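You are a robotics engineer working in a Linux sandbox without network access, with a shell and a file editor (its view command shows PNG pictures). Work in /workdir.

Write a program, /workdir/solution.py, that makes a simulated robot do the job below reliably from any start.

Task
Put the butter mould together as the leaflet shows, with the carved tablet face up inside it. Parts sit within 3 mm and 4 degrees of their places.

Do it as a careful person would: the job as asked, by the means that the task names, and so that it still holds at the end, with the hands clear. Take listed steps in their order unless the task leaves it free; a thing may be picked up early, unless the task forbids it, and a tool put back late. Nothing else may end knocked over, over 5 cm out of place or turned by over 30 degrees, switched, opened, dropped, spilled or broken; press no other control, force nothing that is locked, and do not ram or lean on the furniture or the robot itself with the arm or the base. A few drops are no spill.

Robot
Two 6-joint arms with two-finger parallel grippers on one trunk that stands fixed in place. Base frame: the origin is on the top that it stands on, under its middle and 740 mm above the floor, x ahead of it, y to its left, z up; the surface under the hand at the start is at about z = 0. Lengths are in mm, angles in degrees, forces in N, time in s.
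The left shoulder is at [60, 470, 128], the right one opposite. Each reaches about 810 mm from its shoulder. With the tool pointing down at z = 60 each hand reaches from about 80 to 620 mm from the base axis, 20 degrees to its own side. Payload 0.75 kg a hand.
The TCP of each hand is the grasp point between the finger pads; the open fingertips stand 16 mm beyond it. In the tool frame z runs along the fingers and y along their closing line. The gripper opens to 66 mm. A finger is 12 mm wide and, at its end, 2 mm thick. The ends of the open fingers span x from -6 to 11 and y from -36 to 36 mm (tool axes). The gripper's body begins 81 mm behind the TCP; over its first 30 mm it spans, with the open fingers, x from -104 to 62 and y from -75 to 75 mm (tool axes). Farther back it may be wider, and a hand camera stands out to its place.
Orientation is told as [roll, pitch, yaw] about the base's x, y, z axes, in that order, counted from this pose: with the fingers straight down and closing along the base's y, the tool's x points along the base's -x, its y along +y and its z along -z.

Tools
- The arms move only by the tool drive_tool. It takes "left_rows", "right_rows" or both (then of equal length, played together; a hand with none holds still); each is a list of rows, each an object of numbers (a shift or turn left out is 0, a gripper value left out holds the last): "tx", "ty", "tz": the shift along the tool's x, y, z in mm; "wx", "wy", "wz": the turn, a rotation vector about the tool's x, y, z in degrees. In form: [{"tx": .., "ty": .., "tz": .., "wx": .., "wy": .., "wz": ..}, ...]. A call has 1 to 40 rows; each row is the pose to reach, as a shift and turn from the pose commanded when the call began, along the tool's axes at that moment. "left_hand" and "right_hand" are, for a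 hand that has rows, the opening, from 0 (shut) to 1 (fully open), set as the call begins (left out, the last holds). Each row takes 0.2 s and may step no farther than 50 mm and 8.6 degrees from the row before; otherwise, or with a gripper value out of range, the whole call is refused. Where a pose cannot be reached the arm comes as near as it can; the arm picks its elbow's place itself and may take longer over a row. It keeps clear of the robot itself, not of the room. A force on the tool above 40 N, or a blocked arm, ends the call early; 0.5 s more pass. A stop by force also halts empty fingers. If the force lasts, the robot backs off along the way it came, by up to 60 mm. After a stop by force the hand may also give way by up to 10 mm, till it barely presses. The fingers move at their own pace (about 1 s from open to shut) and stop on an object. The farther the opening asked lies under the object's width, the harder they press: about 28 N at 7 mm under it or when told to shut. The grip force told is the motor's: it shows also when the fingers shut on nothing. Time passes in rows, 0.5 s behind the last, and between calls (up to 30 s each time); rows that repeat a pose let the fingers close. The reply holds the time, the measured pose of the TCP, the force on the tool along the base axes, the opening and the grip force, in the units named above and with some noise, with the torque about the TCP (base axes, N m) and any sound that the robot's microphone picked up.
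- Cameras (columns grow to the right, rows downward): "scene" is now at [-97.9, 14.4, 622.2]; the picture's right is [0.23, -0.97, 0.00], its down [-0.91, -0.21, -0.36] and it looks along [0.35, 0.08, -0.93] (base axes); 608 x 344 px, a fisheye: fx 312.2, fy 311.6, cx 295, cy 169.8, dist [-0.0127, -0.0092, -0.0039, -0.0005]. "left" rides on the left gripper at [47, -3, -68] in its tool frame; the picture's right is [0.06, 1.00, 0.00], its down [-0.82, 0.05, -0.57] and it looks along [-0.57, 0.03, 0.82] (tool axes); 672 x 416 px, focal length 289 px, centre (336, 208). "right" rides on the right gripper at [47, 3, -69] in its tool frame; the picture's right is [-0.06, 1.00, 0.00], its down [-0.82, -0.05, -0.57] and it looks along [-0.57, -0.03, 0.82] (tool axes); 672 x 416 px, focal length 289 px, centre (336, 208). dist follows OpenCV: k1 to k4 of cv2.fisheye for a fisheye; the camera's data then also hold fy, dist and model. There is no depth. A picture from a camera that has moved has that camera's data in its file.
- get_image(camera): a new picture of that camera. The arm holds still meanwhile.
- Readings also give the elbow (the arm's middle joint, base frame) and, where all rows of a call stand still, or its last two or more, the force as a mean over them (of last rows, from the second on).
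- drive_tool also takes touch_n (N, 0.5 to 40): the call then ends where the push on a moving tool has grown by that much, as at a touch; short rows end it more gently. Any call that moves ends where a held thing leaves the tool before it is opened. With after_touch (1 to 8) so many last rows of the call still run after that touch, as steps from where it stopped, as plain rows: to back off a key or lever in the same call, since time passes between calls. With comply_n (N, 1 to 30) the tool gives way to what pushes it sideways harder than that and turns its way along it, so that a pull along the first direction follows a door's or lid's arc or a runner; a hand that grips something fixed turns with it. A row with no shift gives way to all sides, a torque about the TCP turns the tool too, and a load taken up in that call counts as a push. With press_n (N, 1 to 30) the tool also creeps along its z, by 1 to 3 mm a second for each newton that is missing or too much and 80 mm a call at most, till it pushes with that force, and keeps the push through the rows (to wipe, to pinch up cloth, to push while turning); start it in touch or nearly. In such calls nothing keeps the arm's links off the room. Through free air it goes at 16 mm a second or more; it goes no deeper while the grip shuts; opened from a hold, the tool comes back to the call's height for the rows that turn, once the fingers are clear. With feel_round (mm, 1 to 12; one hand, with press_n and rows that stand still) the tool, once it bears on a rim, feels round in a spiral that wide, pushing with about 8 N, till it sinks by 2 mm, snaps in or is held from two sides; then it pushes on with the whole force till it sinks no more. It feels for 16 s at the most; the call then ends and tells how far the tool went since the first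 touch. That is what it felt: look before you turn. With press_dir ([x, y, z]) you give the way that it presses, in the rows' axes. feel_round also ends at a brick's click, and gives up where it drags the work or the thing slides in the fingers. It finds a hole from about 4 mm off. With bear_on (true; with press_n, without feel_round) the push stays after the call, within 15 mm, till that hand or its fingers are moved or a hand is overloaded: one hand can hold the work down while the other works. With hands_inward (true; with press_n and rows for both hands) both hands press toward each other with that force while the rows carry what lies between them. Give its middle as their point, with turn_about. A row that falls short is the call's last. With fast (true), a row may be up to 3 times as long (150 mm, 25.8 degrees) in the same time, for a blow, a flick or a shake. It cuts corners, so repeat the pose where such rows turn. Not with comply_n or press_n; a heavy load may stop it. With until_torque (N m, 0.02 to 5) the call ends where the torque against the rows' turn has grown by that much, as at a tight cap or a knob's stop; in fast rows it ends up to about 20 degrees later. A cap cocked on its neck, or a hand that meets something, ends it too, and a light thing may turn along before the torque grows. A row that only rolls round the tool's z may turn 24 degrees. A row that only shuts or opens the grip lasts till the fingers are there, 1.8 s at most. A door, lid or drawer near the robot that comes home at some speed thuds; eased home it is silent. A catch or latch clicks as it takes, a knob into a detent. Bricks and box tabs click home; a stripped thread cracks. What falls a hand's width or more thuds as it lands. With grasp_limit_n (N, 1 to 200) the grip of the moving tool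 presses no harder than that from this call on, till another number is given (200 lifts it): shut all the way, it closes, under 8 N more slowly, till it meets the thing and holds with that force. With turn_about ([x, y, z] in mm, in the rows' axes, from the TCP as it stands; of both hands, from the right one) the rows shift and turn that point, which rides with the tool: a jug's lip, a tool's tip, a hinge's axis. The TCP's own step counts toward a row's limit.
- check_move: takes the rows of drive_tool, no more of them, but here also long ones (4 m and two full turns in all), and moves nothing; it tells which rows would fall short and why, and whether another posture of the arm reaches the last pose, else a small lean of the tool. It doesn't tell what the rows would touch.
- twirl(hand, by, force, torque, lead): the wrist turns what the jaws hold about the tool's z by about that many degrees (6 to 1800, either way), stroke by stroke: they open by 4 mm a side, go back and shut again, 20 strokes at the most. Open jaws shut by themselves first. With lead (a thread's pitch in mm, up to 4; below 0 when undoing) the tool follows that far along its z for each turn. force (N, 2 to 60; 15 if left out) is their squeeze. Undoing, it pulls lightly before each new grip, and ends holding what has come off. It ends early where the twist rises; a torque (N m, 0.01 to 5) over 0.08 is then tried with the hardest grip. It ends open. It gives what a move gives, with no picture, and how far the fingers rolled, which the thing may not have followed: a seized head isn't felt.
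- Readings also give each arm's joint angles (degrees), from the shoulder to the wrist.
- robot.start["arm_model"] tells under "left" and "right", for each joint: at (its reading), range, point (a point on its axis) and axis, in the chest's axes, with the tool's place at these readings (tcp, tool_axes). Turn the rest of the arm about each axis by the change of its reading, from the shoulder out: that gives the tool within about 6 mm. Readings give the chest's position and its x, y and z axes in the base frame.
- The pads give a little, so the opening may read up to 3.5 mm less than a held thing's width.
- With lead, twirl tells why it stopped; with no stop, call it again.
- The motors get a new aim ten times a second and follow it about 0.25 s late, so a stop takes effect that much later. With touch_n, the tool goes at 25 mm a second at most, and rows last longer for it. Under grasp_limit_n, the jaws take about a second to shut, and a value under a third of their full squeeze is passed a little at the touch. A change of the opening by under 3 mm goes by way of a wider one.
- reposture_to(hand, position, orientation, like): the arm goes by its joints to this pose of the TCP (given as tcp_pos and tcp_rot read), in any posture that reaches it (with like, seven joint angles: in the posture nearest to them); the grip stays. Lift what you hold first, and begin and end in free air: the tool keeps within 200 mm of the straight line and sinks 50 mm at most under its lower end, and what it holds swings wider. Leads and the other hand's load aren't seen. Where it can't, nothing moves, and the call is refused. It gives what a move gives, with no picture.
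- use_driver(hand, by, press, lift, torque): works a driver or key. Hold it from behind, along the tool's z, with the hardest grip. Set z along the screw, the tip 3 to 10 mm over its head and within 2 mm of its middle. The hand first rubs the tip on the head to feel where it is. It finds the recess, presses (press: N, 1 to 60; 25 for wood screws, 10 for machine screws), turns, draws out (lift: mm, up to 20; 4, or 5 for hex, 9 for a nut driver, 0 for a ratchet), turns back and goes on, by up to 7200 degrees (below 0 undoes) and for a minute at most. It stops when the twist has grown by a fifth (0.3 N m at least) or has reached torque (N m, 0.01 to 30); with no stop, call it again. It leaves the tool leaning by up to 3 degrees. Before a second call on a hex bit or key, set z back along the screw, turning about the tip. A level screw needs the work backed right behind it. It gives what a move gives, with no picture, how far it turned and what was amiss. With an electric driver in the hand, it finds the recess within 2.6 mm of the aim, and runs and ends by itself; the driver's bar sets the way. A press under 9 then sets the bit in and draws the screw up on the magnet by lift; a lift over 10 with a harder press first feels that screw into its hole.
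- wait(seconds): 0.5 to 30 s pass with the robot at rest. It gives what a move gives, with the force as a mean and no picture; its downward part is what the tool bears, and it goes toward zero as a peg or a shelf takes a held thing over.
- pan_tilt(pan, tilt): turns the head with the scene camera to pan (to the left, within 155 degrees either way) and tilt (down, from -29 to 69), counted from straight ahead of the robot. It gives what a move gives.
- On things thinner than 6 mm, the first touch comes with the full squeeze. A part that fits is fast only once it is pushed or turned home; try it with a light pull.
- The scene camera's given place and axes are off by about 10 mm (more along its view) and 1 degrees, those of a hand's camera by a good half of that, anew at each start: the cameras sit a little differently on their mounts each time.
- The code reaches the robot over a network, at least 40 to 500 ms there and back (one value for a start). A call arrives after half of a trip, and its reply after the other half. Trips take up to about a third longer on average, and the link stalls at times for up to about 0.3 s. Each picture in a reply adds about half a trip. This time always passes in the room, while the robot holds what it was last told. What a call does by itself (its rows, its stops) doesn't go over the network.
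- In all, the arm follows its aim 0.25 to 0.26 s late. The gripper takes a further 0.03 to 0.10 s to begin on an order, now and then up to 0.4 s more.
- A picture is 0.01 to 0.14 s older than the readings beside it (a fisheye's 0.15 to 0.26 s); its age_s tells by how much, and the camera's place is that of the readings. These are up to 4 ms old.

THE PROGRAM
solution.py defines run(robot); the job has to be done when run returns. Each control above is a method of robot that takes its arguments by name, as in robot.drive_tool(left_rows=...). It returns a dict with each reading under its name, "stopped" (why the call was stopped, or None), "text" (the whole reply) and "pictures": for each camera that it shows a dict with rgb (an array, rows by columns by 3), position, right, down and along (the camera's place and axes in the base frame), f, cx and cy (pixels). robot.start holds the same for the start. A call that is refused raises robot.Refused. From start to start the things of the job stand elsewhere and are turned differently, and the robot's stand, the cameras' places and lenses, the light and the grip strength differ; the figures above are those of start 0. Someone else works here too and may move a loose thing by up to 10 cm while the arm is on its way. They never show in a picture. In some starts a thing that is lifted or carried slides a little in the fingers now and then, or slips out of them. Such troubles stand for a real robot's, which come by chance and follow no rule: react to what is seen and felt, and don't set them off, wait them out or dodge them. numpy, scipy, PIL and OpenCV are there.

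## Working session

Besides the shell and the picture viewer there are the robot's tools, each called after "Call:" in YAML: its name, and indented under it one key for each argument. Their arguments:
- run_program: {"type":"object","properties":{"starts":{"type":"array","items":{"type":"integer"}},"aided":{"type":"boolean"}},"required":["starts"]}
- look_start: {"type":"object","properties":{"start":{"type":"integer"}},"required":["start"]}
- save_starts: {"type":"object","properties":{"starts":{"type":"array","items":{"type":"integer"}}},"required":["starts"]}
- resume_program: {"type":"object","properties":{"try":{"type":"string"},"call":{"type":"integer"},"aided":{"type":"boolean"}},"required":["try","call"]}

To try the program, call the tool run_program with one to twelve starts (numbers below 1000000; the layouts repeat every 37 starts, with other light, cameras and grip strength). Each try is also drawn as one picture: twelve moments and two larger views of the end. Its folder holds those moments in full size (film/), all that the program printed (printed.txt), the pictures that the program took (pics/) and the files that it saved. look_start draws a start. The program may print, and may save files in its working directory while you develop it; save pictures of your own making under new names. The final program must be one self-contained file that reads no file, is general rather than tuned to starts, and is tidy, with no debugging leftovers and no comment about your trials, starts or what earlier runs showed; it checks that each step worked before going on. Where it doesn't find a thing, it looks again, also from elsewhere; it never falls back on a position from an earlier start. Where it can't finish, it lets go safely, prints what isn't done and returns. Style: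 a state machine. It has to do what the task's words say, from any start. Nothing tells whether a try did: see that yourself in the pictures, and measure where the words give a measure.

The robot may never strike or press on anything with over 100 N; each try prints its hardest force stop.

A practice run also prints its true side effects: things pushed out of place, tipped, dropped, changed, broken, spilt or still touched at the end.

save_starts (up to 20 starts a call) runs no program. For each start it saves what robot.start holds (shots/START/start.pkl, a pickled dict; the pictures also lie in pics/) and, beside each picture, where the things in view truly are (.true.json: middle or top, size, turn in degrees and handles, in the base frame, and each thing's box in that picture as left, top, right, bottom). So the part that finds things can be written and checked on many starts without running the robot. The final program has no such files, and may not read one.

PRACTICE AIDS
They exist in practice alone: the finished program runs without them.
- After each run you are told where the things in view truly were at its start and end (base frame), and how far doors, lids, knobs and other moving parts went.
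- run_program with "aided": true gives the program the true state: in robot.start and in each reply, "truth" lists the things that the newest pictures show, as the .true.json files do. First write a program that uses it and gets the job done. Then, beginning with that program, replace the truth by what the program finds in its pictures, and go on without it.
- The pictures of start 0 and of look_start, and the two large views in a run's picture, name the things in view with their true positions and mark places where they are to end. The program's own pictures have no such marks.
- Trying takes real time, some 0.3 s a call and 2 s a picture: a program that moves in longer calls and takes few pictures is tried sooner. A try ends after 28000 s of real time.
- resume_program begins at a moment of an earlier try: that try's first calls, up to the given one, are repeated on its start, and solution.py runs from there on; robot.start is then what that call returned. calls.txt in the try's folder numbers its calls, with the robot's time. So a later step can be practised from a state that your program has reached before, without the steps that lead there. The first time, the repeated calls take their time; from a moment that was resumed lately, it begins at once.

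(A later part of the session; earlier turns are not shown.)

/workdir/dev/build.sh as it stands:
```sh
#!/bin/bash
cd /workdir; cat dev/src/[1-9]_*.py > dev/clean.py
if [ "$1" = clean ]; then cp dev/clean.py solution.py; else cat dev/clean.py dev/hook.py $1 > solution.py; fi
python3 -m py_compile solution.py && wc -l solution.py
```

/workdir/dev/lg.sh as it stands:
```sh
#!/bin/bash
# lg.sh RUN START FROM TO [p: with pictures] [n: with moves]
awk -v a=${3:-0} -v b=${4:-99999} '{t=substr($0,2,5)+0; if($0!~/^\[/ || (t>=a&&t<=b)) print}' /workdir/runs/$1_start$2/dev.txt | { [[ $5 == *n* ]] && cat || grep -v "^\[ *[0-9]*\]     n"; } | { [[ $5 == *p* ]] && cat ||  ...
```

View /workdir/pics/a.png

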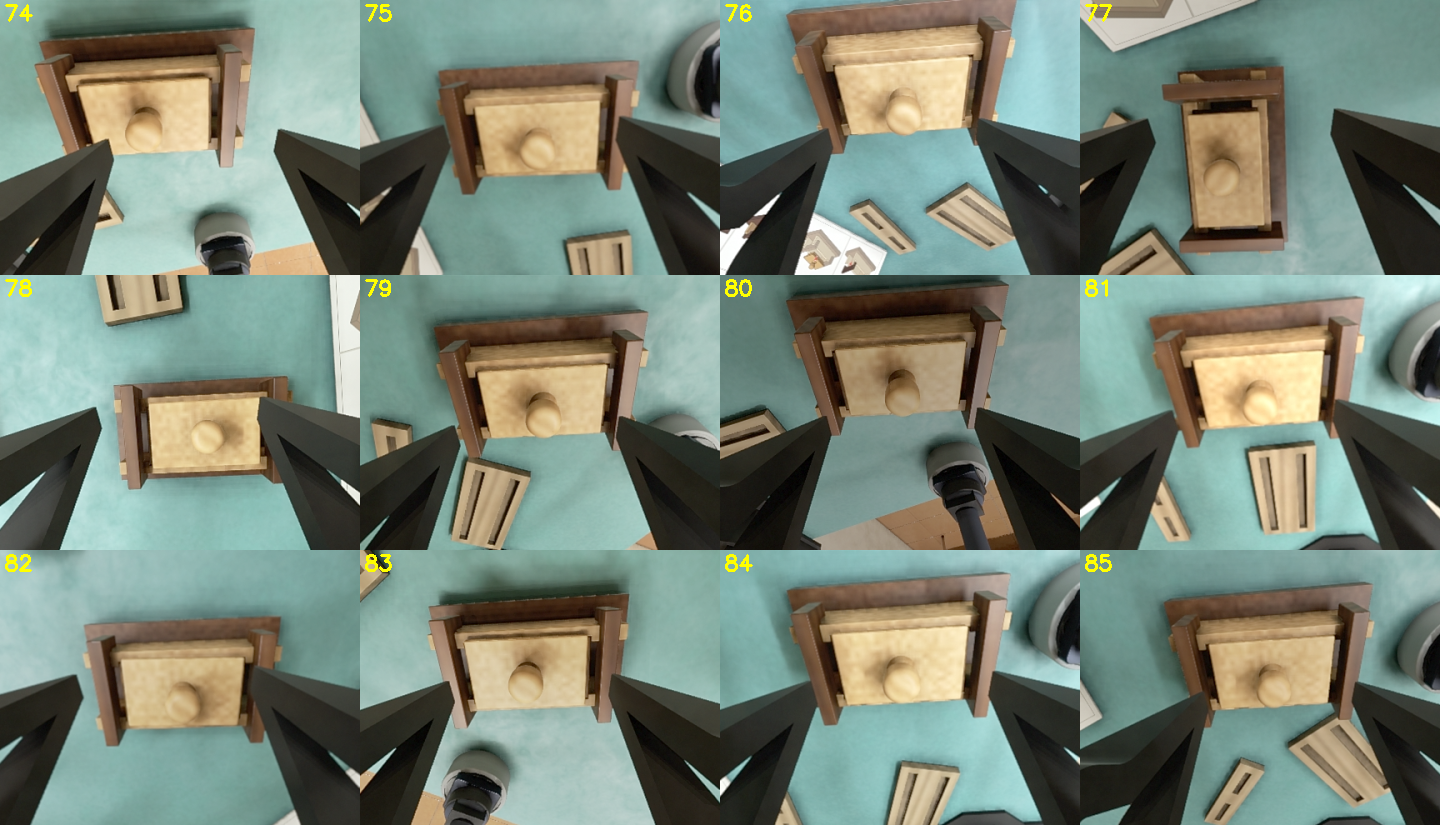

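```bash
cd /workdir; dev/build.sh; df -h /workdir | tail -1; du -sh runs
```

```text
1912 solution.py
/dev/vda        252G  6.3G   75G   8% /
4.8G	runs
```

Call:
run_program:
  starts: [86,87,88,89,90,91,92,93,94,95,96,97]
  aided: true

```text
start 86: the program ran to its end; ended at 760 s after 337 calls; force stops 0; side effects: none; picture: runs/026_start86/film.png
truly, at the start (base frame, mm): butter mould base middle [135.0, -69.0, 14.0], turned -94.0 degrees; carved tablet middle [268.0, -170.0, 9.0], turned -99.0 degrees; grooved side middle [38.0, 256.0, 38.0], turned -118.0 degrees; end board middle [293.0, 267.0, 34.0], turned -85.0 degrees; wooden clamp middle [276.0, -401.0, 23.0], turned -108.0 degrees; grooved side middle [88.0, 230.0, 38.0], turned -118.0 degrees; end board middle [301.0, 171.0, 34.0], turned -85.0 degrees; wooden clamp middle [-11.0, -218.0, 23.0], turned 150.0 degrees; butter rammer middle [263.0, -315.0, 32.0], turned -16.0 degrees; end holder middle [297.0, 219.0, 8.0], turned -85.0 degrees; leaflet middle [457.0, -106.0, 133.0], turned -89.0 degrees; side holder middle [63.0, 243.0, 8.0], turned -118.0 degrees
truly, at the end (base frame, mm): butter mould base middle [170.0, -29.0, 14.0], turned -104.0 degrees; carved tablet middle [170.0, -29.0, 30.0], turned -104.0 degrees; grooved side middle [139.0, -21.0, 51.0], turned -104.0 degrees; end board middle [183.0, 23.0, 55.0], turned 166.0 degrees; wooden clamp middle [189.0, 42.0, 76.0], turned -104.0 degrees; grooved side middle [202.0, -38.0, 51.0], turned 76.0 degrees; end board middle [157.0, -82.0, 55.0], turned -14.0 degrees; wooden clamp middle [152.0, -101.0, 76.0], turned 76.0 degrees; butter rammer middle [170.0, -29.0, 97.0], turned 76.0 degrees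; end holder middle [296.0, 222.0, 8.0], turned -85.0 degrees
38s GRASP base the base is not where it was seen
477s CHECK end the side does not sit right
The butter mould is together.
cpu 103 real 1346

start 87: the program ran to its end; ended at 890 s after 407 calls; force stops 0; side effects: none; picture: runs/026_start87/film.png
truly, at the start (base frame, mm): butter mould base middle [328.0, -98.0, 14.0], turned 119.0 degrees; carved tablet middle [321.0, -496.0, 9.0], turned -21.0 degrees; grooved side middle [173.0, 242.0, 38.0], turned -76.0 degrees; end board middle [492.0, 242.0, 34.0], turned -105.0 degrees; wooden clamp middle [92.0, -131.0, 23.0], turned 41.0 degrees; grooved side middle [227.0, 256.0, 38.0], turned -76.0 degrees; end board middle [467.0, 149.0, 34.0], turned -105.0 degrees; wooden clamp middle [413.0, -308.0, 23.0], turned 11.0 degrees; butter rammer middle [298.0, -351.0, 32.0], turned -50.0 degrees; end holder middle [479.0, 195.0, 8.0], turned -105.0 degrees; side holder middle [200.0, 249.0, 8.0], turned -76.0 degrees; leaflet middle [589.0, -135.0, 133.0], turned -88.0 degrees
truly, at the end (base frame, mm): butter mould base middle [215.0, 1.0, 14.0], turned 165.0 degrees; carved tablet middle [215.0, 1.0, 30.0], turned -15.0 degrees; grooved side middle [206.0, -30.0, 51.0], turned -15.0 degrees; end board middle [162.0, 15.0, 55.0], turned -105.0 degrees; wooden clamp middle [285.0, -18.0, 76.0], turned -15.0 degrees; grooved side middle [223.0, 33.0, 51.0], turned 165.0 degrees; end board middle [267.0, -13.0, 55.0], turned -105.0 degrees; wooden clamp middle [471.0, -385.0, 7.0], turned -140.0 degrees; butter rammer middle [298.0, -351.0, 32.0], turned -50.0 degrees; side holder middle [200.0, 251.0, 8.0], turned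 -76.0 degrees
525s CARRY clamp the clamp slipped from the fingers
550s SURVEY clamp not found: clamp
576s SURVEY clamp not found: clamp
602s SURVEY clamp not found: clamp
628s SURVEY clamp not found: clamp
654s SURVEY clamp not found: clamp
679s SURVEY clamp not found: clamp
705s SURVEY clamp not found: clamp
731s SURVEY clamp not found: clamp
757s SURVEY clamp not found: clamp
782s SURVEY clamp not found: clamp
808s SURVEY clamp not found: clamp
834s SURVEY clamp not found: clamp
859s SURVEY clamp not found: clamp
884s SURVEY clamp not found: clamp
Not in place: clamp, rammer (not found: clamp).
cpu 124 real 1482

start 88: the program ran to its end; ended at 697 s after 337 calls; force stops 0; side effects: none; picture: runs/026_start88/film.png
truly, at the start (base frame, mm): butter mould base middle [375.0, 175.0, 14.0], turned -117.0 degrees; carved tablet middle [163.0, 136.0, 9.0], turned -33.0 degrees; grooved side middle [258.0, 460.0, 38.0], turned -86.0 degrees; end board middle [432.0, 478.0, 34.0], turned -96.0 degrees; wooden clamp middle [239.0, -150.0, 23.0], turned -36.0 degrees; grooved side middle [314.0, 464.0, 38.0], turned -86.0 degrees; end board middle [421.0, 383.0, 34.0], turned -96.0 degrees; wooden clamp middle [213.0, -33.0, 23.0], turned -141.0 degrees; butter rammer middle [355.0, -54.0, 32.0], turned 75.0 degrees; side holder middle [286.0, 462.0, 8.0], turned -86.0 degrees; end holder middle [427.0, 431.0, 8.0], turned -96.0 degrees; leaflet middle [613.0, 225.0, 133.0], turned -88.0 degrees
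truly, at the end (base frame, mm): butter mould base middle [361.0, 100.0, 14.0], turned -180.0 degrees; grooved side middle [360.0, 66.0, 51.0], turned 0.0 degrees; wooden clamp middle [434.0, 100.0, 76.0], turned -180.0 degrees; grooved side middle [360.0, 133.0, 51.0], turned -180.0 degrees; end board middle [307.0, 99.0, 55.0], turned -90.0 degrees; wooden clamp middle [286.0, 99.0, 76.0], turned -180.0 degrees; butter rammer middle [362.0, 100.0, 97.0], turned 0.0 degrees; side holder middle [284.0, 462.0, 8.0], turned -86.0 degrees; end holder middle [425.0, 431.0, 8.0], turned -96.0 degrees
343s lift out end
The butter mould is together.
cpu 100 real 1214

start 89: the program ran to its end; ended at 730 s after 322 calls; force stops 0; side effects: none; picture: runs/026_start89/film.png
truly, at the start (base frame, mm): butter mould base middle [295.0, -20.0, 14.0], turned 20.0 degrees; carved tablet middle [297.0, -357.0, 9.0], turned -13.0 degrees; grooved side middle [196.0, 254.0, 38.0], turned -119.0 degrees; end board middle [375.0, 265.0, 34.0], turned -96.0 degrees; wooden clamp middle [252.0, -166.0, 23.0], turned -103.0 degrees; grooved side middle [245.0, 227.0, 38.0], turned -119.0 degrees; end board middle [365.0, 170.0, 34.0], turned -96.0 degrees; wooden clamp middle [272.0, -488.0, 23.0], turned -58.0 degrees; butter rammer middle [430.0, -294.0, 32.0], turned 6.0 degrees; end holder middle [370.0, 218.0, 8.0], turned -96.0 degrees; leaflet middle [570.0, 69.0, 133.0], turned -91.0 degrees; side holder middle [221.0, 240.0, 8.0], turned -119.0 degrees
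truly, at the end (base frame, mm): butter mould base middle [198.0, -6.0, 14.0], turned 0.0 degrees; carved tablet middle [198.0, -5.0, 30.0], turned 0.0 degrees; grooved side middle [198.0, -39.0, 51.0], turned 0.0 degrees; end board middle [253.0, -5.0, 55.0], turned -90.0 degrees; wooden clamp middle [272.0, -5.0, 76.0], turned -180.0 degrees; grooved side middle [198.0, 28.0, 51.0], turned -180.0 degrees; end board middle [144.0, -6.0, 55.0], turned -90.0 degrees; wooden clamp middle [124.0, -6.0, 76.0], turned 0.0 degrees; butter rammer middle [200.0, -4.0, 97.0], turned 0.0 degrees; side holder middle [221.0, 240.0, 8.0], turned -119.0 degrees; end holder middle [372.0, 217.0, 8.0], turned -95.0 degrees
456s CHECK end the side does not sit right
The butter mould is together.
cpu 96 real 1222

start 90: the program ran to its end; ended at 755 s after 377 calls; force stops 0; side effects: none; picture: runs/026_start90/film.png
truly, at the start (base frame, mm): butter mould base middle [313.0, -25.0, 14.0], turned 179.0 degrees; carved tablet middle [167.0, -250.0, 9.0], turned 0.0 degrees; grooved side middle [155.0, 243.0, 38.0], turned -64.0 degrees; end board middle [334.0, 225.0, 34.0], turned -83.0 degrees; wooden clamp middle [268.0, -265.0, 23.0], turned -160.0 degrees; grooved side middle [205.0, 268.0, 38.0], turned -64.0 degrees; end board middle [346.0, 130.0, 34.0], turned -83.0 degrees; wooden clamp middle [254.0, -413.0, 23.0], turned -132.0 degrees; butter rammer middle [120.0, -32.0, 32.0], turned -124.0 degrees; end holder middle [340.0, 178.0, 8.0], turned -83.0 degrees; side holder middle [180.0, 255.0, 8.0], turned -64.0 degrees; leaflet middle [573.0, 46.0, 133.0], turned -101.0 degrees
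truly, at the end (base frame, mm): butter mould base middle [265.0, 15.0, 14.0], turned 120.0 degrees; carved tablet middle [265.0, 15.0, 30.0], turned -59.0 degrees; grooved side middle [237.0, -2.0, 51.0], turned -60.0 degrees; end board middle [238.0, 61.0, 55.0], turned -149.0 degrees; wooden clamp middle [268.0, -265.0, 23.0], turned -160.0 degrees; grooved side middle [293.0, 31.0, 51.0], turned 120.0 degrees; end board middle [95.0, 52.0, 5.0], turned -129.0 degrees; wooden clamp middle [254.0, -413.0, 23.0], turned -132.0 degrees; butter rammer middle [120.0, -32.0, 32.0], turned -124.0 degrees; side holder middle [179.0, 257.0, 8.0], turned -64.0 degrees
429s CARRY end the end slipped from the fingers
453s SURVEY end not found: end
476s SURVEY end not found: end
499s SURVEY end not found: end
522s SURVEY end not found: end
544s SURVEY end not found: end
567s SURVEY end not found: end
590s SURVEY end not found: end
612s SURVEY end not found: end
635s SURVEY end not found: end
658s SURVEY end not found: end
680s SURVEY end not found: end
704s SURVEY end not found: end
727s SURVEY end not found: end
750s SURVEY end not found: end
Not in place: end, clamp, clamp, rammer (not found: end).
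cpu 118 real 1236

start 91: the program ran to its end; ended at 759 s after 353 calls; force stops 0; side effects: none; picture: runs/026_start91/film.png
truly, at the start (base frame, mm): butter mould base middle [211.0, -60.0, 14.0], turned -67.0 degrees; carved tablet middle [280.0, -412.0, 9.0], turned 96.0 degrees; grooved side middle [162.0, 219.0, 38.0], turned -53.0 degrees; end board middle [381.0, 216.0, 34.0], turned -100.0 degrees; wooden clamp middle [127.0, -242.0, 23.0], turned -113.0 degrees; grooved side middle [207.0, 252.0, 38.0], turned -53.0 degrees; end board middle [364.0, 121.0, 34.0], turned -100.0 degrees; wooden clamp middle [363.0, -271.0, 23.0], turned -102.0 degrees; butter rammer middle [398.0, -62.0, 32.0], turned 63.0 degrees; end holder middle [373.0, 168.0, 8.0], turned -100.0 degrees; leaflet middle [573.0, -70.0, 133.0], turned -91.0 degrees; side holder middle [185.0, 236.0, 8.0], turned -53.0 degrees
truly, at the end (base frame, mm): butter mould base middle [222.0, -9.0, 14.0], turned -30.0 degrees; carved tablet middle [222.0, -10.0, 30.0], turned 150.0 degrees; grooved side middle [205.0, -38.0, 51.0], turned -30.0 degrees; end board middle [269.0, -37.0, 55.0], turned -120.0 degrees; wooden clamp middle [159.0, 28.0, 76.0], turned -30.0 degrees; grooved side middle [239.0, 19.0, 51.0], turned 150.0 degrees; end board middle [176.0, 19.0, 55.0], turned -120.0 degrees; wooden clamp middle [286.0, -47.0, 76.0], turned -30.0 degrees; butter rammer middle [222.0, -8.0, 97.0], turned -30.0 degrees; side holder middle [184.0, 237.0, 8.0], turned -54.0 degrees
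365s CHECK end the side does not sit right
543s SEAT clamp the clamp is not where it was seen
682s lift out rammer
706s lift out rammer
The butter mould is together.
cpu 125 real 1351

start 92: the program ran to its end; ended at 732 s after 347 calls; force stops 0; side effects: none; picture: runs/026_start92/film.png
truly, at the start (base frame, mm): butter mould base middle [249.0, -48.0, 14.0], turned 166.0 degrees; carved tablet middle [437.0, -63.0, 9.0], turned -126.0 degrees; grooved side middle [230.0, 267.0, 38.0], turned -105.0 degrees; end board middle [403.0, 293.0, 34.0], turned -96.0 degrees; wooden clamp middle [79.0, -193.0, 23.0], turned -148.0 degrees; grooved side middle [284.0, 253.0, 38.0], turned -105.0 degrees; end board middle [393.0, 197.0, 34.0], turned -96.0 degrees; wooden clamp middle [476.0, -263.0, 23.0], turned -57.0 degrees; butter rammer middle [312.0, -302.0, 32.0], turned 112.0 degrees; end holder middle [398.0, 245.0, 8.0], turned -96.0 degrees; side holder middle [257.0, 260.0, 8.0], turned -105.0 degrees; leaflet middle [639.0, 19.0, 133.0], turned -85.0 degrees
truly, at the end (base frame, mm): butter mould base middle [216.0, 6.0, 14.0], turned 165.0 degrees; carved tablet middle [217.0, 7.0, 30.0], turned -15.0 degrees; grooved side middle [208.0, -26.0, 51.0], turned -15.0 degrees; end board middle [269.0, -7.0, 55.0], turned -105.0 degrees; wooden clamp middle [145.0, 25.0, 76.0], turned 165.0 degrees; grooved side middle [225.0, 38.0, 51.0], turned 165.0 degrees; end board middle [164.0, 20.0, 55.0], turned -105.0 degrees; wooden clamp middle [288.0, -12.0, 76.0], turned -15.0 degrees; butter rammer middle [216.0, 6.0, 97.0], turned 165.0 degrees; side holder middle [257.0, 260.0, 8.0], turned -105.0 degrees; end holder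 middle [399.0, 245.0, 8.0], turned -96.0 degrees
358s CHECK end the side does not sit right
384s GRASP side the fingers did not get round the side
The butter mould is together.
cpu 108 real 1294

start 93: the program ran to its end; ended at 341 s after 163 calls; force stops 0; side effects: none; picture: runs/026_start93/film.png
truly, at the start (base frame, mm): butter mould base middle [393.0, -46.0, 14.0], turned -69.0 degrees; carved tablet middle [183.0, -237.0, 9.0], turned -22.0 degrees; grooved side middle [193.0, 244.0, 38.0], turned -73.0 degrees; end board middle [446.0, 281.0, 34.0], turned -124.0 degrees; wooden clamp middle [359.0, -225.0, 23.0], turned 116.0 degrees; grooved side middle [246.0, 260.0, 38.0], turned -73.0 degrees; end board middle [393.0, 201.0, 34.0], turned -124.0 degrees; wooden clamp middle [277.0, -523.0, 23.0], turned -139.0 degrees; butter rammer middle [436.0, -395.0, 32.0], turned -95.0 degrees; end holder middle [419.0, 241.0, 8.0], turned -124.0 degrees; side holder middle [219.0, 252.0, 8.0], turned -73.0 degrees; leaflet middle [632.0, -72.0, 133.0], turned -86.0 degrees
truly, at the end (base frame, mm): butter mould base middle [393.0, -46.0, 14.0], turned -69.0 degrees; carved tablet middle [183.0, -237.0, 9.0], turned -22.0 degrees; grooved side middle [193.0, 244.0, 38.0], turned -73.0 degrees; end board middle [446.0, 281.0, 34.0], turned -124.0 degrees; wooden clamp middle [359.0, -225.0, 23.0], turned 116.0 degrees; grooved side middle [246.0, 260.0, 38.0], turned -73.0 degrees; end board middle [393.0, 201.0, 34.0], turned -124.0 degrees; wooden clamp middle [277.0, -523.0, 23.0], turned -139.0 degrees; butter rammer middle [436.0, -395.0, 32.0], turned -95.0 degrees; side holder middle [219.0, 252.0, 8.0], turned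 -73.0 degrees; end holder middle [419.0, 241.0, 8.0], turned -124.0 degrees
38s SURVEY None not found: tablet
58s SURVEY None not found: tablet
78s SURVEY None not found: tablet
98s SURVEY None not found: tablet
118s SURVEY None not found: tablet
137s SURVEY None not found: tablet
157s SURVEY None not found: tablet
177s SURVEY None not found: tablet
197s SURVEY None not found: tablet
217s SURVEY None not found: tablet
237s SURVEY None not found: tablet
257s SURVEY None not found: tablet
277s SURVEY None not found: tablet
297s SURVEY None not found: tablet
317s SURVEY None not found: tablet
336s SURVEY None not found: tablet
Not in place: tablet, side, side, end, end, clamp, clamp, rammer (not found: tablet).
cpu 70 real 564

start 94: the program ran to its end; ended at 28 s after 37 calls; force stops 0; side effects: none; picture: runs/026_start94/film.png
truly, at the start (base frame, mm): butter mould base middle [283.0, 177.0, 14.0], turned 104.0 degrees; carved tablet middle [127.0, 37.0, 9.0], turned 114.0 degrees; grooved side middle [216.0, 420.0, 38.0], turned -88.0 degrees; end board middle [350.0, 509.0, 34.0], turned -94.0 degrees; wooden clamp middle [287.0, -250.0, 23.0], turned 121.0 degrees; grooved side middle [272.0, 422.0, 38.0], turned -88.0 degrees; end board middle [343.0, 413.0, 34.0], turned -94.0 degrees; wooden clamp middle [219.0, -366.0, 23.0], turned 128.0 degrees; butter rammer middle [313.0, -124.0, 32.0], turned 16.0 degrees; end holder middle [346.0, 461.0, 8.0], turned -94.0 degrees; leaflet middle [532.0, 195.0, 133.0], turned -88.0 degrees; side holder middle [244.0, 421.0, 8.0], turned -88.0 degrees
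truly, at the end (base frame, mm): butter mould base middle [283.0, 177.0, 14.0], turned 104.0 degrees; carved tablet middle [127.0, 37.0, 9.0], turned 114.0 degrees; grooved side middle [216.0, 420.0, 38.0], turned -88.0 degrees; end board middle [350.0, 509.0, 34.0], turned -94.0 degrees; wooden clamp middle [287.0, -250.0, 23.0], turned 121.0 degrees; grooved side middle [272.0, 422.0, 38.0], turned -88.0 degrees; end board middle [343.0, 413.0, 34.0], turned -94.0 degrees; wooden clamp middle [219.0, -366.0, 23.0], turned 128.0 degrees; butter rammer middle [313.0, -124.0, 32.0], turned 16.0 degrees; end holder middle [346.0, 461.0, 8.0], turned -94.0 degrees; side holder middle [244.0, 421.0, 8.0], turned -88.0 degrees; leaflet middle [532.0, 195.0, 133.0], turned -88.0 degrees
18s PREPARE None stopped in row 19 (right hand): the arm was blocked; the commanded pos
25s SURVEY None row 6 steps farther than a row can; nothing moved
25s SURVEY None row 6 steps farther than a row can; nothing moved
25s SURVEY None row 6 steps farther than a row can; nothing moved
25s SURVEY None row 6 steps farther than a row can; nothing moved
25s SURVEY None row 6 steps farther than a row can; nothing moved
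25s SURVEY None row 6 steps farther than a row can; nothing moved
25s SURVEY None row 6 steps farther than a row can; nothing moved
25s SURVEY None row 6 steps farther than a row can; nothing moved
25s SURVEY None row 6 steps farther than a row can; nothing moved
25s SURVEY None row 6 steps farther than a row can; nothing moved
25s SURVEY None row 6 steps farther than a row can; nothing moved
25s SURVEY None row 6 steps farther than a row can; nothing moved
25s SURVEY None row 6 steps farther than a row can; nothing moved
25s SURVEY None row 6 steps farther than a row can; nothing moved
25s SURVEY None row 6 steps farther than a row can; nothing moved
Not in place: tablet, side, side, end, end, clamp, clamp, rammer (row 6 steps farther than a row can; nothing moved).
cpu 7 real 64

start 95: the program ran to its end; ended at 722 s after 354 calls; force stops 0; side effects: none; picture: runs/026_start95/film.png
truly, at the start (base frame, mm): butter mould base middle [338.0, -22.0, 14.0], turned 95.0 degrees; carved tablet middle [225.0, -302.0, 9.0], turned 70.0 degrees; grooved side middle [127.0, 254.0, 38.0], turned -95.0 degrees; end board middle [315.0, 354.0, 34.0], turned -89.0 degrees; wooden clamp middle [256.0, -420.0, 23.0], turned -62.0 degrees; grooved side middle [182.0, 248.0, 38.0], turned -95.0 degrees; end board middle [316.0, 258.0, 34.0], turned -89.0 degrees; wooden clamp middle [358.0, -246.0, 23.0], turned -139.0 degrees; butter rammer middle [186.0, -56.0, 32.0], turned -104.0 degrees; end holder middle [316.0, 306.0, 8.0], turned -89.0 degrees; side holder middle [154.0, 251.0, 8.0], turned -95.0 degrees; leaflet middle [568.0, 5.0, 133.0], turned -95.0 degrees
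truly, at the end (base frame, mm): butter mould base middle [317.0, 33.0, 14.0], turned 120.0 degrees; grooved side middle [289.0, 16.0, 51.0], turned -59.0 degrees; end board middle [290.0, 80.0, 55.0], turned -149.0 degrees; wooden clamp middle [279.0, 96.0, 76.0], turned 121.0 degrees; grooved side middle [345.0, 50.0, 51.0], turned 120.0 degrees; wooden clamp middle [354.0, -31.0, 76.0], turned -59.0 degrees; butter rammer middle [317.0, 31.0, 97.0], turned -59.0 degrees; end holder middle [316.0, 306.0, 8.0], turned -89.0 degrees; side holder middle [155.0, 251.0, 8.0], turned -95.0 degrees
468s CHECK end the side does not sit right
The butter mould is together.
cpu 101 real 1282

start 96: the program ran to its end; ended at 680 s after 323 calls; force stops 0; side effects: none; picture: runs/026_start96/film.png
truly, at the start (base frame, mm): butter mould base middle [194.0, -17.0, 14.0], turned 96.0 degrees; carved tablet middle [37.0, -205.0, 9.0], turned -146.0 degrees; grooved side middle [123.0, 270.0, 38.0], turned -62.0 degrees; end board middle [347.0, 339.0, 34.0], turned -71.0 degrees; wooden clamp middle [174.0, -258.0, 23.0], turned -46.0 degrees; grooved side middle [172.0, 296.0, 38.0], turned -62.0 degrees; end board middle [379.0, 249.0, 34.0], turned -71.0 degrees; wooden clamp middle [354.0, -418.0, 23.0], turned 65.0 degrees; butter rammer middle [340.0, -219.0, 32.0], turned 176.0 degrees; end holder middle [363.0, 294.0, 8.0], turned -71.0 degrees; side holder middle [147.0, 283.0, 8.0], turned -62.0 degrees; leaflet middle [601.0, 39.0, 133.0], turned -92.0 degrees
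truly, at the end (base frame, mm): butter mould base middle [194.0, -20.0, 14.0], turned 96.0 degrees; carved tablet middle [194.0, -20.0, 30.0], turned 96.0 degrees; grooved side middle [227.0, -16.0, 51.0], turned 96.0 degrees; end board middle [188.0, 34.0, 55.0], turned -173.0 degrees; wooden clamp middle [186.0, 54.0, 76.0], turned 96.0 degrees; grooved side middle [161.0, -23.0, 51.0], turned -84.0 degrees; end board middle [200.0, -74.0, 55.0], turned 7.0 degrees; wooden clamp middle [202.0, -93.0, 76.0], turned 96.0 degrees; butter rammer middle [193.0, -18.0, 97.0], turned -83.0 degrees; end holder middle [362.0, 296.0, 8.0], turned -70.0 degrees; side holder middle [147.0, 284.0, 8.0], turned -62.0 degrees
The butter mould is together.
cpu 98 real 1146

start 97: the program ran to its end; ended at 803 s after 337 calls; force stops 0; side effects: none; picture: runs/026_start97/film.png
truly, at the start (base frame, mm): butter mould base middle [347.0, -97.0, 14.0], turned -3.0 degrees; carved tablet middle [366.0, -444.0, 9.0], turned -118.0 degrees; grooved side middle [239.0, 194.0, 38.0], turned -99.0 degrees; end board middle [421.0, 218.0, 34.0], turned -100.0 degrees; wooden clamp middle [85.0, -203.0, 23.0], turned -174.0 degrees; grooved side middle [294.0, 185.0, 38.0], turned -99.0 degrees; end board middle [404.0, 124.0, 34.0], turned -100.0 degrees; wooden clamp middle [121.0, -333.0, 23.0], turned 31.0 degrees; butter rammer middle [316.0, -242.0, 32.0], turned 167.0 degrees; end holder middle [412.0, 171.0, 8.0], turned -100.0 degrees; side holder middle [267.0, 190.0, 8.0], turned -99.0 degrees; leaflet middle [614.0, -4.0, 133.0], turned -77.0 degrees
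truly, at the end (base frame, mm): butter mould base middle [207.0, -7.0, 14.0], turned -15.0 degrees; carved tablet middle [207.0, -7.0, 30.0], turned -15.0 degrees; grooved side middle [198.0, -39.0, 51.0], turned -15.0 degrees; end board middle [259.0, -20.0, 55.0], turned 75.0 degrees; wooden clamp middle [278.0, -26.0, 76.0], turned 165.0 degrees; grooved side middle [215.0, 26.0, 51.0], turned 165.0 degrees; end board middle [154.0, 8.0, 55.0], turned -105.0 degrees; wooden clamp middle [135.0, 12.0, 76.0], turned -15.0 degrees; butter rammer middle [208.0, -6.0, 97.0], turned 166.0 degrees
43s GRASP base the base is not where it was seen
748s lift out rammer
The butter mould is together.
cpu 113 real 1385
```

```bash
cd /workdir; W=250 dev/lg.sh 026 94 0 30 p | head -14; W=250 dev/lg.sh 026 93 0 45 p | head -24; python3 - <<'E'
import pickle,numpy as np
np.set_printoptions(precision=1,suppress=True,linewidth=200)
r=pickle.load(open('/workdir/runs/026_start94/rec.pkl','rb'))
for x in r[:24]:
    if x['side']=='right' and len(x['cmd'])>3: print(x['side'],x['state'],x['clock'],'q0',x['q0'],'q',x['q']);print(x['cmd'])
E
cat runs/026_start94/calls.txt | head -40 | tr '\n' ';'
```

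```text
[ 3] PREPARE call 4
[ 3] HEAD 1 call 5 (0.7s) base:394/0.98 sh:194/0.76 eh:93/0.84 ramm:116/0.98 tabl:105/1.00 clam:86/0.94 clam:93/0.90 side:140/0.56 side:141/0.62 end:42/0.75 end:39/0.83
[ 18] STOPPED stopped in row 19 (right hand): the arm was blocked; the commanded pose is now the measured one
[ 18] RECOVER call 13 Trouble('stopped in row 19 (right hand): the arm was blocked; the commanded pose is now the measured one')
[ 18] PREPARE call 13
[ 18] HEAD 2 call 14 (0.3s) base:395/0.98 sh:194/0.76 eh:93/0.83 ramm:116/0.98 tabl:105/1.00 clam:86/0.97 clam:93/0.93 side:141/0.60 side:143/0.64 end:42/0.77 end:39/0.76
[ 18] HEAD 3 call 14 (0.2s) base:395/0.98 sh:194/0.77 eh:93/0.82 ramm:116/0.98 tabl:105/1.00 clam:86/0.97 clam:93/0.93 side:141/0.60 side:142/0.63 end:42/0.77 end:39/0.78
[ 25] mounts [ 42.8 0.3 -59.2] [ 39.7 6.1 -64.1]
[ 25] SURVEY call 21
[ 25] RECOVER call 21 Refused('row 6 steps farther than a row can; nothing moved')
[ 25] SURVEY call 21
[ 25] RECOVER call 21 Refused('row 6 steps farther than a row can; nothing moved')
[ 25] SURVEY call 21
[ 25] RECOVER call 21 Refused('row 6 steps farther than a row can; nothing moved')
[ 3] PREPARE call 4
[ 3] HEAD 1 call 5 (1.0s) base:396/0.96 sh:234/0.76 eh:126/0.90 ramm:126/0.57 tabl:72/0.25 clam:72/0.96 clam:89/0.82 side:165/0.63 side:168/0.61 end:45/0.85 end:40/0.91
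[ 23] mounts [ 42.4 -4. -65.9] [ 45.5 2.1 -68.2]
[ 23] SURVEY call 19
[ 23] HEAD 2 call 20 (0.2s) base:396/0.96 sh:234/0.81 eh:125/0.90 ramm:126/0.57 clam:72/0.96 clam:89/0.81 side:165/0.66 side:168/0.61 end:45/0.85 end:40/0.88
[ 23] HEAD 3 call 20 (0.4s) base:397/0.97 sh:234/0.81 eh:125/0.90 ramm:126/0.56 tabl:69/0.27 clam:72/0.96 clam:89/0.81 side:165/0.65 side:168/0.61 end:45/0.85 end:40/0.88
[ 30] HEAD 4 call 23 (0.2s) base:398/0.95 sh:234/0.77 eh:125/0.93 ramm:126/0.57 clam:72/0.97 clam:89/0.82 side:165/0.65 side:168/0.63 end:45/0.85 end:40/0.86
[ 30] HEAD 5 call 23 (0.4s) base:398/0.95 sh:233/0.77 eh:125/0.93 ramm:126/0.57 tabl:68/0.26 clam:72/0.97 clam:89/0.82 side:165/0.65 side:168/0.64 end:45/0.85 end:40/0.86
[ 38] HEAD 6 call 26 (0.2s) base:398/0.96 sh:234/0.81 eh:125/0.89 ramm:126/0.56 clam:72/0.97 clam:89/0.83 side:165/0.64 side:167/0.61 end:45/0.85 end:40/0.86
[ 38] HEAD 7 call 26 (0.3s) base:398/0.96 sh:234/0.80 eh:125/0.89 ramm:126/0.56 tabl:68/0.29 clam:72/0.97 clam:89/0.83 side:164/0.64 side:167/0.61 end:45/0.85 end:39/0.86
[ 38] RECOVER call 26 Trouble('not found: tablet')
[ 38] SURVEY call 26
[ 43] HEAD 8 call 29 (0.2s) base:398/0.97 sh:234/0.81 eh:125/0.93 ramm:126/0.56 clam:72/0.92 clam:89/0.83 side:162/0.63 side:167/0.62 end:45/0.85 end:39/0.86
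[ 43] HEAD 9 call 29 (0.4s) base:398/0.97 sh:234/0.80 eh:125/0.93 ramm:126/0.56 tabl:68/0.28 clam:72/0.92 clam:89/0.83 side:162/0.63 side:166/0.61 end:45/0.85 end:39/0.86
right prepare 18.3 q0 [ 64.2  51.3  14.   -0.  118.   64.2] q [ 60.7  41.2  21.3  -0.1 116.8  60.5]
[[ 64.2  33.3  37.7  -0.  109.6  64.2]
 [ 64.2  30.1  37.7  -0.  113.8  64.2]
 [ 62.1  30.1  37.7  -0.5 112.7  61.9]
 [ 59.8  23.5  49.   -0.6 107.8  59.6]
 [ 57.2  14.7  62.9  -0.7 102.6  57. ]
 [ 54.2   7.5  73.3  -0.8  99.2  54. ]
 [ 50.6   1.2  81.8  -0.9  97.   50.5]
 [ 46.4  -4.5  88.8  -0.9  95.6  46.3]
 [ 41.4  -9.7  94.6  -1.   94.8  41.3]
 [ 35.6 -14.2  99.4  -1.1  94.5  35.4]
 [ 28.6 -18.1 103.1  -1.1  94.5  28.5]
 [ 20.7 -21.2 105.9  -1.1  95.5  20.5]
 [ 11.8 -23.3 107.6  -0.3  95.6  11.6]
 [  2.2 -24.2 108.4  -0.2  95.6   2.1]
 [ -7.4 -22.9 107.1  -0.1  94.5  -7.6]
 [-16.7 -21.4 105.9   0.1  94.1 -16.8]
 [-25.2 -18.8 103.7   0.3  93.6 -25.3]
 [-25.2 -18.8 103.7   0.3  93.6 -25.3]]
right prepare 20.2 q0 [ 60.7  41.2  21.3  -0.1 116.8  60.5] q [ 60.7  41.5  20.8  -0.1 117.1  60.5]
[[ 58.3  23.8  48.3   0.3 104.7  58. ]
 [ 55.7  15.   62.2   0.4  99.7  55.4]
 [ 52.7   7.9  72.7   0.4  96.6  52.4]
 [ 49.1   1.6  81.1   0.4  94.6  48.9]
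 [ 45.   -4.   88.1   0.4  93.5  44.8]
 [ 40.1  -9.1  93.9   0.5  92.9  39.9]
 [ 34.4 -13.6  98.7   0.5  92.9  34.2]
 [ 27.6 -17.5 102.5   0.5  94.1  27.4]
 [ 19.9 -20.6 105.3   0.5  94.5  19.7]
 [ 11.2 -22.7 107.1   0.5  94.9  11. ]
 [  1.9 -23.8 107.9   0.5  95.2   1.8]
 [ -7.6 -22.6 106.8   0.4  95.2  -7.7]
 [-16.8 -21.2 105.7  -0.3  94.1 -16.9]
 [-25.2 -18.8 103.6  -0.3  93.7 -25.3]
 [-25.2 -18.8 104.7  -0.3  93.6 -25.3]
 [-25.2 -18.8 104.7  -0.3  93.6 -25.3]]
right survey 24.8 q0 [ 60.7  41.8  20.7  -0.4 117.1  60.5] q [ 60.7  41.8  20.7  -0.4 117.1  60.5]
[[ 60.5  30.   37.7  -0.8 109.3  60.9]
 [ 58.3  24.3  47.5  -0.  105.3  58.1]
 [ 55.7  15.4  61.7   0.  100.1  55.6]
 [ 52.7   8.2  72.3   0.1  96.9  52.6]
 [ 49.2   1.9  80.8   0.1  94.9  49.1]
 [ 45.1  -3.8  87.9   0.2  93.6  45. ]
 [ 40.2  -8.9  93.8   0.2  93.   40.1]
 [ 34.5 -13.5  98.6   0.2  92.9  34.4]
 [ 27.7 -17.4 102.4   0.3  94.1  27.6]
 [ 20.  -20.5 105.2   0.3  94.5  19.9]
 [ 11.3 -22.7 107.1   0.3  94.9  11.2]
 [  2.  -23.7 108.    0.4  95.1   1.9]
 [ -7.5 -22.6 106.9   0.4  95.1  -7.6]
 [-16.7 -21.2 105.7   0.4  94.  -16.8]
 [-25.2 -18.8 103.7   0.3  93.6 -25.3]
 [-25.2 -18.8 103.7   0.3  93.6 -25.3]]
right survey 24.8 q0 [ 60.7  41.8  20.7  -0.4 117.1  60.5] q [ 60.7  41.8  20.7  -0.4 117.1  60.5]
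[[ 60.5  30.   37.7  -0.1 109.3  60.9]
 [ 58.3  24.3  47.5  -0.  105.3  58.1]
 [ 55.7  15.4  61.7   0.  100.1  55.6]
 [ 52.7   8.2  72.3   0.1  96.9  52.6]
 [ 49.2   1.9  80.8   0.1  94.9  49.1]
 [ 45.1  -3.8  87.9   0.2  93.6  45. ]
 [ 40.2  -8.9  93.8   0.2  93.   40.1]
 [ 34.5 -13.5  98.6   0.2  92.9  34.4]
 [ 27.7 -17.4 102.4   0.3  94.1  27.6]
 [ 20.  -20.5 105.2   0.3  94.5  19.9]
 [ 11.3 -22.7 107.1   0.3  94.9  11.2]
 [  2.  -23.7 108.    0.4  95.1   1.9]
 [ -7.5 -22.6 106.9   0.4  95.1  -7.6]
 [-16.7 -21.2 105.7   0.4  94.  -16.8]
 [-25.2 -18.8 103.7   0.3  93.6 -25.3]
 [-25.2 -18.8 103.7   0.3  93.6 -25.3]]
right survey 24.8 q0 [ 60.7  41.8  20.7  -0.4 117.1  60.5] q [ 60.7  41.8  20.7  -0.4 117.1  60.5]
[[ 60.5  30.   37.7  -0.1 109.3  60.9]
 [ 58.3  24.3  47.5  -0.  105.3  58.1]
 [ 55.7  15.4  61.7   0.  100.1  55.6]
 [ 52.7   8.2  72.3   0.1  96.9  52.6]
 [ 49.2   1.9  80.8   0.1  94.9  49.1]
 [ 45.1  -3.8  87.9   0.2  93.6  45. ]
 [ 40.2  -8.9  93.8   0.2  93.   40.1]
 [ 34.5 -13.5  98.6   0.2  92.9  34.4]
 [ 27.7 -17.4 102.4   0.3  94.1  27.6]
 [ 20.  -20.5 105.2   0.3  94.5  19.9]
 [ 11.3 -22.7 107.1   0.3  94.9  11.2]
 [  2.  -23.7 108.    0.4  95.1   1.9]
 [ -7.5 -22.6 106.9   0.4  95.1  -7.6]
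 [-16.7 -21.2 105.7   0.4  94.  -16.8]
 [-25.2 -18.8 103.7   0.3  93.6 -25.3]
 [-25.2 -18.8 103.7   0.3  93.6 -25.3]]
right survey 24.8 q0 [ 60.7  41.8  20.7  -0.4 117.1  60.5] q [ 60.7  41.8  20.7  -0.4 117.1  60.5]
[[ 60.5  30.   37.7  -0.1 109.3  60.9]
 [ 58.3  24.3  47.5  -0.  105.3  58.1]
 [ 55.7  15.4  61.7   0.  100.1  55.6]
 [ 52.7   8.2  72.3   0.1  96.9  52.6]
 [ 49.2   1.9  80.8   0.1  94.9  49.1]
 [ 45.1  -3.8  87.9   0.2  93.6  45. ]
 [ 40.2  -8.9  93.8   0.2  93.   40.1]
 [ 34.5 -13.5  98.6   0.2  92.9  34.4]
 [ 27.7 -17.4 102.4   0.3  94.1  27.6]
 [ 20.  -20.5 105.2   0.3  94.5  19.9]
 [ 11.3 -22.7 107.1   0.3  94.9  11.2]
 [  2.  -23.7 108.    0.4  95.1   1.9]
 [ -7.5 -22.6 106.9   0.4  95.1  -7.6]
 [-16.7 -21.2 105.7   0.4  94.  -16.8]
 [-25.2 -18.8 103.7   0.3  93.6 -25.3]
 [-25.2 -18.8 103.7   0.3  93.6 -25.3]]
right survey 24.8 q0 [ 60.7  41.8  20.7  -0.4 117.1  60.5] q [ 60.7  41.8  20.7  -0.4 117.1  60.5]
[[ 60.5  30.   37.7  -0.1 109.3  60.9]
 [ 58.3  24.3  47.5  -0.  105.3  58.1]
 [ 55.7  15.4  61.7   0.  100.1  55.6]
 [ 52.7   8.2  72.3   0.1  96.9  52.6]
 [ 49.2   1.9  80.8   0.1  94.9  49.1]
 [ 45.1  -3.8  87.9   0.2  93.6  45. ]
 [ 40.2  -8.9  93.8   0.2  93.   40.1]
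 [ 34.5 -13.5  98.6   0.2  92.9  34.4]
 [ 27.7 -17.4 102.4   0.3  94.1  27.6]
 [ 20.  -20.5 105.2   0.3  94.5  19.9]
 [ 11.3 -22.7 107.1   0.3  94.9  11.2]
 [  2.  -23.7 108.    0.4  95.1   1.9]
 [ -7.5 -22.6 106.9   0.4  95.1  -7.6]
 [-16.7 -21.2 105.7   0.4  94.  -16.8]
 [-25.2 -18.8 103.7   0.3  93.6 -25.3]
 [-25.2 -18.8 103.7   0.3  93.6 -25.3]]
right survey 24.8 q0 [ 60.7  41.8  20.7  -0.4 117.1  60.5] q [ 60.7  41.8  20.7  -0.4 117.1  60.5]
[[ 60.5  30.   37.7  -0.1 109.3  60.9]
 [ 58.3  24.3  47.5  -0.  105.3  58.1]
 [ 55.7  15.4  61.7   0.  100.1  55.6]
 [ 52.7   8.2  72.3   0.1  96.9  52.6]
 [ 49.2   1.9  80.8   0.1  94.9  49.1]
 [ 45.1  -3.8  87.9   0.2  93.6  45. ]
 [ 40.2  -8.9  93.8   0.2  93.   40.1]
 [ 34.5 -13.5  98.6   0.2  92.9  34.4]
 [ 27.7 -17.4 102.4   0.3  94.1  27.6]
 [ 20.  -20.5 105.2   0.3  94.5  19.9]
 [ 11.3 -22.7 107.1   0.3  94.9  11.2]
 [  2.  -23.7 108.    0.4  95.1   1.9]
 [ -7.5 -22.6 106.9   0.4  95.1  -7.6]
 [-16.7 -21.2 105.7   0.4  94.  -16.8]
 [-25.2 -18.8 103.7   0.3  93.6 -25.3]
 [-25.2 -18.8 103.7   0.3  93.6 -25.3]]
right survey 24.8 q0 [ 60.7  41.8  20.7  -0.4 117.1  60.5] q [ 60.7  41.8  20.7  -0.4 117.1  60.5]
[[ 60.5  30.   37.7  -0.1 109.3  60.9]
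 [ 58.3  24.3  47.5  -0.  105.3  58.1]
 [ 55.7  15.4  61.7   0.  100.1  55.6]
 [ 52.7   8.2  72.3   0.1  96.9  52.6]
 [ 49.2   1.9  80.8   0.1  94.9  49.1]
 [ 45.1  -3.8  87.9   0.2  93.6  45. ]
 [ 40.2  -8.9  93.8   0.2  93.   40.1]
 [ 34.5 -13.5  98.6   0.2  92.9  34.4]
 [ 27.7 -17.4 102.4   0.3  94.1  27.6]
 [ 20.  -20.5 105.2   0.3  94.5  19.9]
 [ 11.3 -22.7 107.1   0.3  94.9  11.2]
 [  2.  -23.7 108.    0.4  95.1   1.9]
 [ -7.5 -22.6 106.9   0.4  95.1  -7.6]
 [-16.7 -21.2 105.7   0.4  94.  -16.8]
 [-25.2 -18.8 103.7   0.3  93.6 -25.3]
 [-25.2 -18.8 103.7   0.3  93.6 -25.3]]
right survey 24.8 q0 [ 60.7  41.8  20.7  -0.4 117.1  60.5] q [ 60.7  41.8  20.7  -0.4 117.1  60.5]
[[ 60.5  30.   37.7  -0.1 109.3  60.9]
 [ 58.3  24.3  47.5  -0.  105.3  58.1]
 [ 55.7  15.4  61.7   0.  100.1  55.6]
 [ 52.7   8.2  72.3   0.1  96.9  52.6]
 [ 49.2   1.9  80.8   0.1  94.9  49.1]
 [ 45.1  -3.8  87.9   0.2  93.6  45. ]
 [ 40.2  -8.9  93.8   0.2  93.   40.1]
 [ 34.5 -13.5  98.6   0.2  92.9  34.4]
 [ 27.7 -17.4 102.4   0.3  94.1  27.6]
 [ 20.  -20.5 105.2   0.3  94.5  19.9]
 [ 11.3 -22.7 107.1   0.3  94.9  11.2]
 [  2.  -23.7 108.    0.4  95.1   1.9]
 [ -7.5 -22.6 106.9   0.4  95.1  -7.6]
 [-16.7 -21.2 105.7   0.4  94.  -16.8]
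 [-25.2 -18.8 103.7   0.3  93.6 -25.3]
 [-25.2 -18.8 103.7   0.3  93.6 -25.3]]
right survey 24.8 q0 [ 60.7  41.8  20.7  -0.4 117.1  60.5] q [ 60.7  41.8  20.7  -0.4 117.1  60.5]
[[ 60.5  30.   37.7  -0.1 109.3  60.9]
 [ 58.3  24.3  47.5  -0.  105.3  58.1]
 [ 55.7  15.4  61.7   0.  100.1  55.6]
 [ 52.7   8.2  72.3   0.1  96.9  52.6]
 [ 49.2   1.9  80.8   0.1  94.9  49.1]
 [ 45.1  -3.8  87.9   0.2  93.6  45. ]
 [ 40.2  -8.9  93.8   0.2  93.   40.1]
 [ 34.5 -13.5  98.6   0.2  92.9  34.4]
 [ 27.7 -17.4 102.4   0.3  94.1  27.6]
 [ 20.  -20.5 105.2   0.3  94.5  19.9]
 [ 11.3 -22.7 107.1   0.3  94.9  11.2]
 [  2.  -23.7 108.    0.4  95.1   1.9]
 [ -7.5 -22.6 106.9   0.4  95.1  -7.6]
 [-16.7 -21.2 105.7   0.4  94.  -16.8]
 [-25.2 -18.8 103.7   0.3  93.6 -25.3]
 [-25.2 -18.8 103.7   0.3  93.6 -25.3]]
right survey 24.8 q0 [ 60.7  41.8  20.7  -0.4 117.1  60.5] q [ 60.7  41.8  20.7  -0.4 117.1  60.5]
[[ 60.5  30.   37.7  -0.1 109.3  60.9]
 [ 58.3  24.3  47.5  -0.  105.3  58.1]
 [ 55.7  15.4  61.7   0.  100.1  55.6]
 [ 52.7   8.2  72.3   0.1  96.9  52.6]
 [ 49.2   1.9  80.8   0.1  94.9  49.1]
 [ 45.1  -3.8  87.9   0.2  93.6  45. ]
 [ 40.2  -8.9  93.8   0.2  93.   40.1]
 [ 34.5 -13.5  98.6   0.2  92.9  34.4]
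 [ 27.7 -17.4 102.4   0.3  94.1  27.6]
 [ 20.  -20.5 105.2   0.3  94.5  19.9]
 [ 11.3 -22.7 107.1   0.3  94.9  11.2]
 [  2.  -23.7 108.    0.4  95.1   1.9]
 [ -7.5 -22.6 106.9   0.4  95.1  -7.6]
 [-16.7 -21.2 105.7   0.4  94.  -16.8]
 [-25.2 -18.8 103.7   0.3  93.6 -25.3]
 [-25.2 -18.8 103.7   0.3  93.6 -25.3]]
right survey 24.8 q0 [ 60.7  41.8  20.7  -0.4 117.1  60.5] q [ 60.7  41.8  20.7  -0.4 117.1  60.5]
[[ 60.5  30.   37.7  -0.1 109.3  60.9]
 [ 58.3  24.3  47.5  -0.  105.3  58.1]
 [ 55.7  15.4  61.7   0.  100.1  55.6]
 [ 52.7   8.2  72.3   0.1  96.9  52.6]
 [ 49.2   1.9  80.8   0.1  94.9  49.1]
 [ 45.1  -3.8  87.9   0.2  93.6  45. ]
 [ 40.2  -8.9  93.8   0.2  93.   40.1]
 [ 34.5 -13.5  98.6   0.2  92.9  34.4]
 [ 27.7 -17.4 102.4   0.3  94.1  27.6]
 [ 20.  -20.5 105.2   0.3  94.5  19.9]
 [ 11.3 -22.7 107.1   0.3  94.9  11.2]
 [  2.  -23.7 108.    0.4  95.1   1.9]
 [ -7.5 -22.6 106.9   0.4  95.1  -7.6]
 [-16.7 -21.2 105.7   0.4  94.  -16.8]
 [-25.2 -18.8 103.7   0.3  93.6 -25.3]
 [-25.2 -18.8 103.7   0.3  93.6 -25.3]]
right survey 24.8 q0 [ 60.7  41.8  20.7  -0.4 117.1  60.5] q [ 60.7  41.8  20.7  -0.4 117.1  60.5]
[[ 60.5  30.   37.7  -0.1 109.3  60.9]
 [ 58.3  24.3  47.5  -0.  105.3  58.1]
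 [ 55.7  15.4  61.7   0.  100.1  55.6]
 [ 52.7   8.2  72.3   0.1  96.9  52.6]
 [ 49.2   1.9  80.8   0.1  94.9  49.1]
 [ 45.1  -3.8  87.9   0.2  93.6  45. ]
 [ 40.2  -8.9  93.8   0.2  93.   40.1]
 [ 34.5 -13.5  98.6   0.2  92.9  34.4]
 [ 27.7 -17.4 102.4   0.3  94.1  27.6]
 [ 20.  -20.5 105.2   0.3  94.5  19.9]
 [ 11.3 -22.7 107.1   0.3  94.9  11.2]
 [  2.  -23.7 108.    0.4  95.1   1.9]
 [ -7.5 -22.6 106.9   0.4  95.1  -7.6]
 [-16.7 -21.2 105.7   0.4  94.  -16.8]
 [-25.2 -18.8 103.7   0.3  93.6 -25.3]
 [-25.2 -18.8 103.7   0.3  93.6 -25.3]]
right survey 24.8 q0 [ 60.7  41.8  20.7  -0.4 117.1  60.5] q [ 60.7  41.8  20.7  -0.4 117.1  60.5]
[[ 60.5  30.   37.7  -0.1 109.3  60.9]
 [ 58.3  24.3  47.5  -0.  105.3  58.1]
 [ 55.7  15.4  61.7   0.  100.1  55.6]
 [ 52.7   8.2  72.3   0.1  96.9  52.6]
 [ 49.2   1.9  80.8   0.1  94.9  49.1]
 [ 45.1  -3.8  87.9   0.2  93.6  45. ]
 [ 40.2  -8.9  93.8   0.2  93.   40.1]
 [ 34.5 -13.5  98.6   0.2  92.9  34.4]
 [ 27.7 -17.4 102.4   0.3  94.1  27.6]
 [ 20.  -20.5 105.2   0.3  94.5  19.9]
 [ 11.3 -22.7 107.1   0.3  94.9  11.2]
 [  2.  -23.7 108.    0.4  95.1   1.9]
 [ -7.5 -22.6 106.9   0.4  95.1  -7.6]
 [-16.7 -21.2 105.7   0.4  94.  -16.8]
 [-25.2 -18.8 103.7   0.3  93.6 -25.3]
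 [-25.2 -18.8 103.7   0.3  93.6 -25.3]]
1 1.2 s pan_tilt;2 1.3 s get_image;3 2.2 s reposture_to;4 3.1 s reposture_to;5 3.2 s get_image;6 8.5 s drive_tool;7 9.5 s drive_tool;8 10.3 s drive_tool;9 10.3 s get_image;10 12.2 s drive_tool;11 13.0 s drive_tool;12 13.1 s get_image;13 18.3 s drive_tool;14 18.3 s get_image;15 20.2 s drive_tool;16 21.2 s drive_tool;17 22.0 s drive_tool;18 22.1 s get_image;19 24.0 s drive_tool;20 24.8 s drive_tool;21 24.8 s get_image;
```

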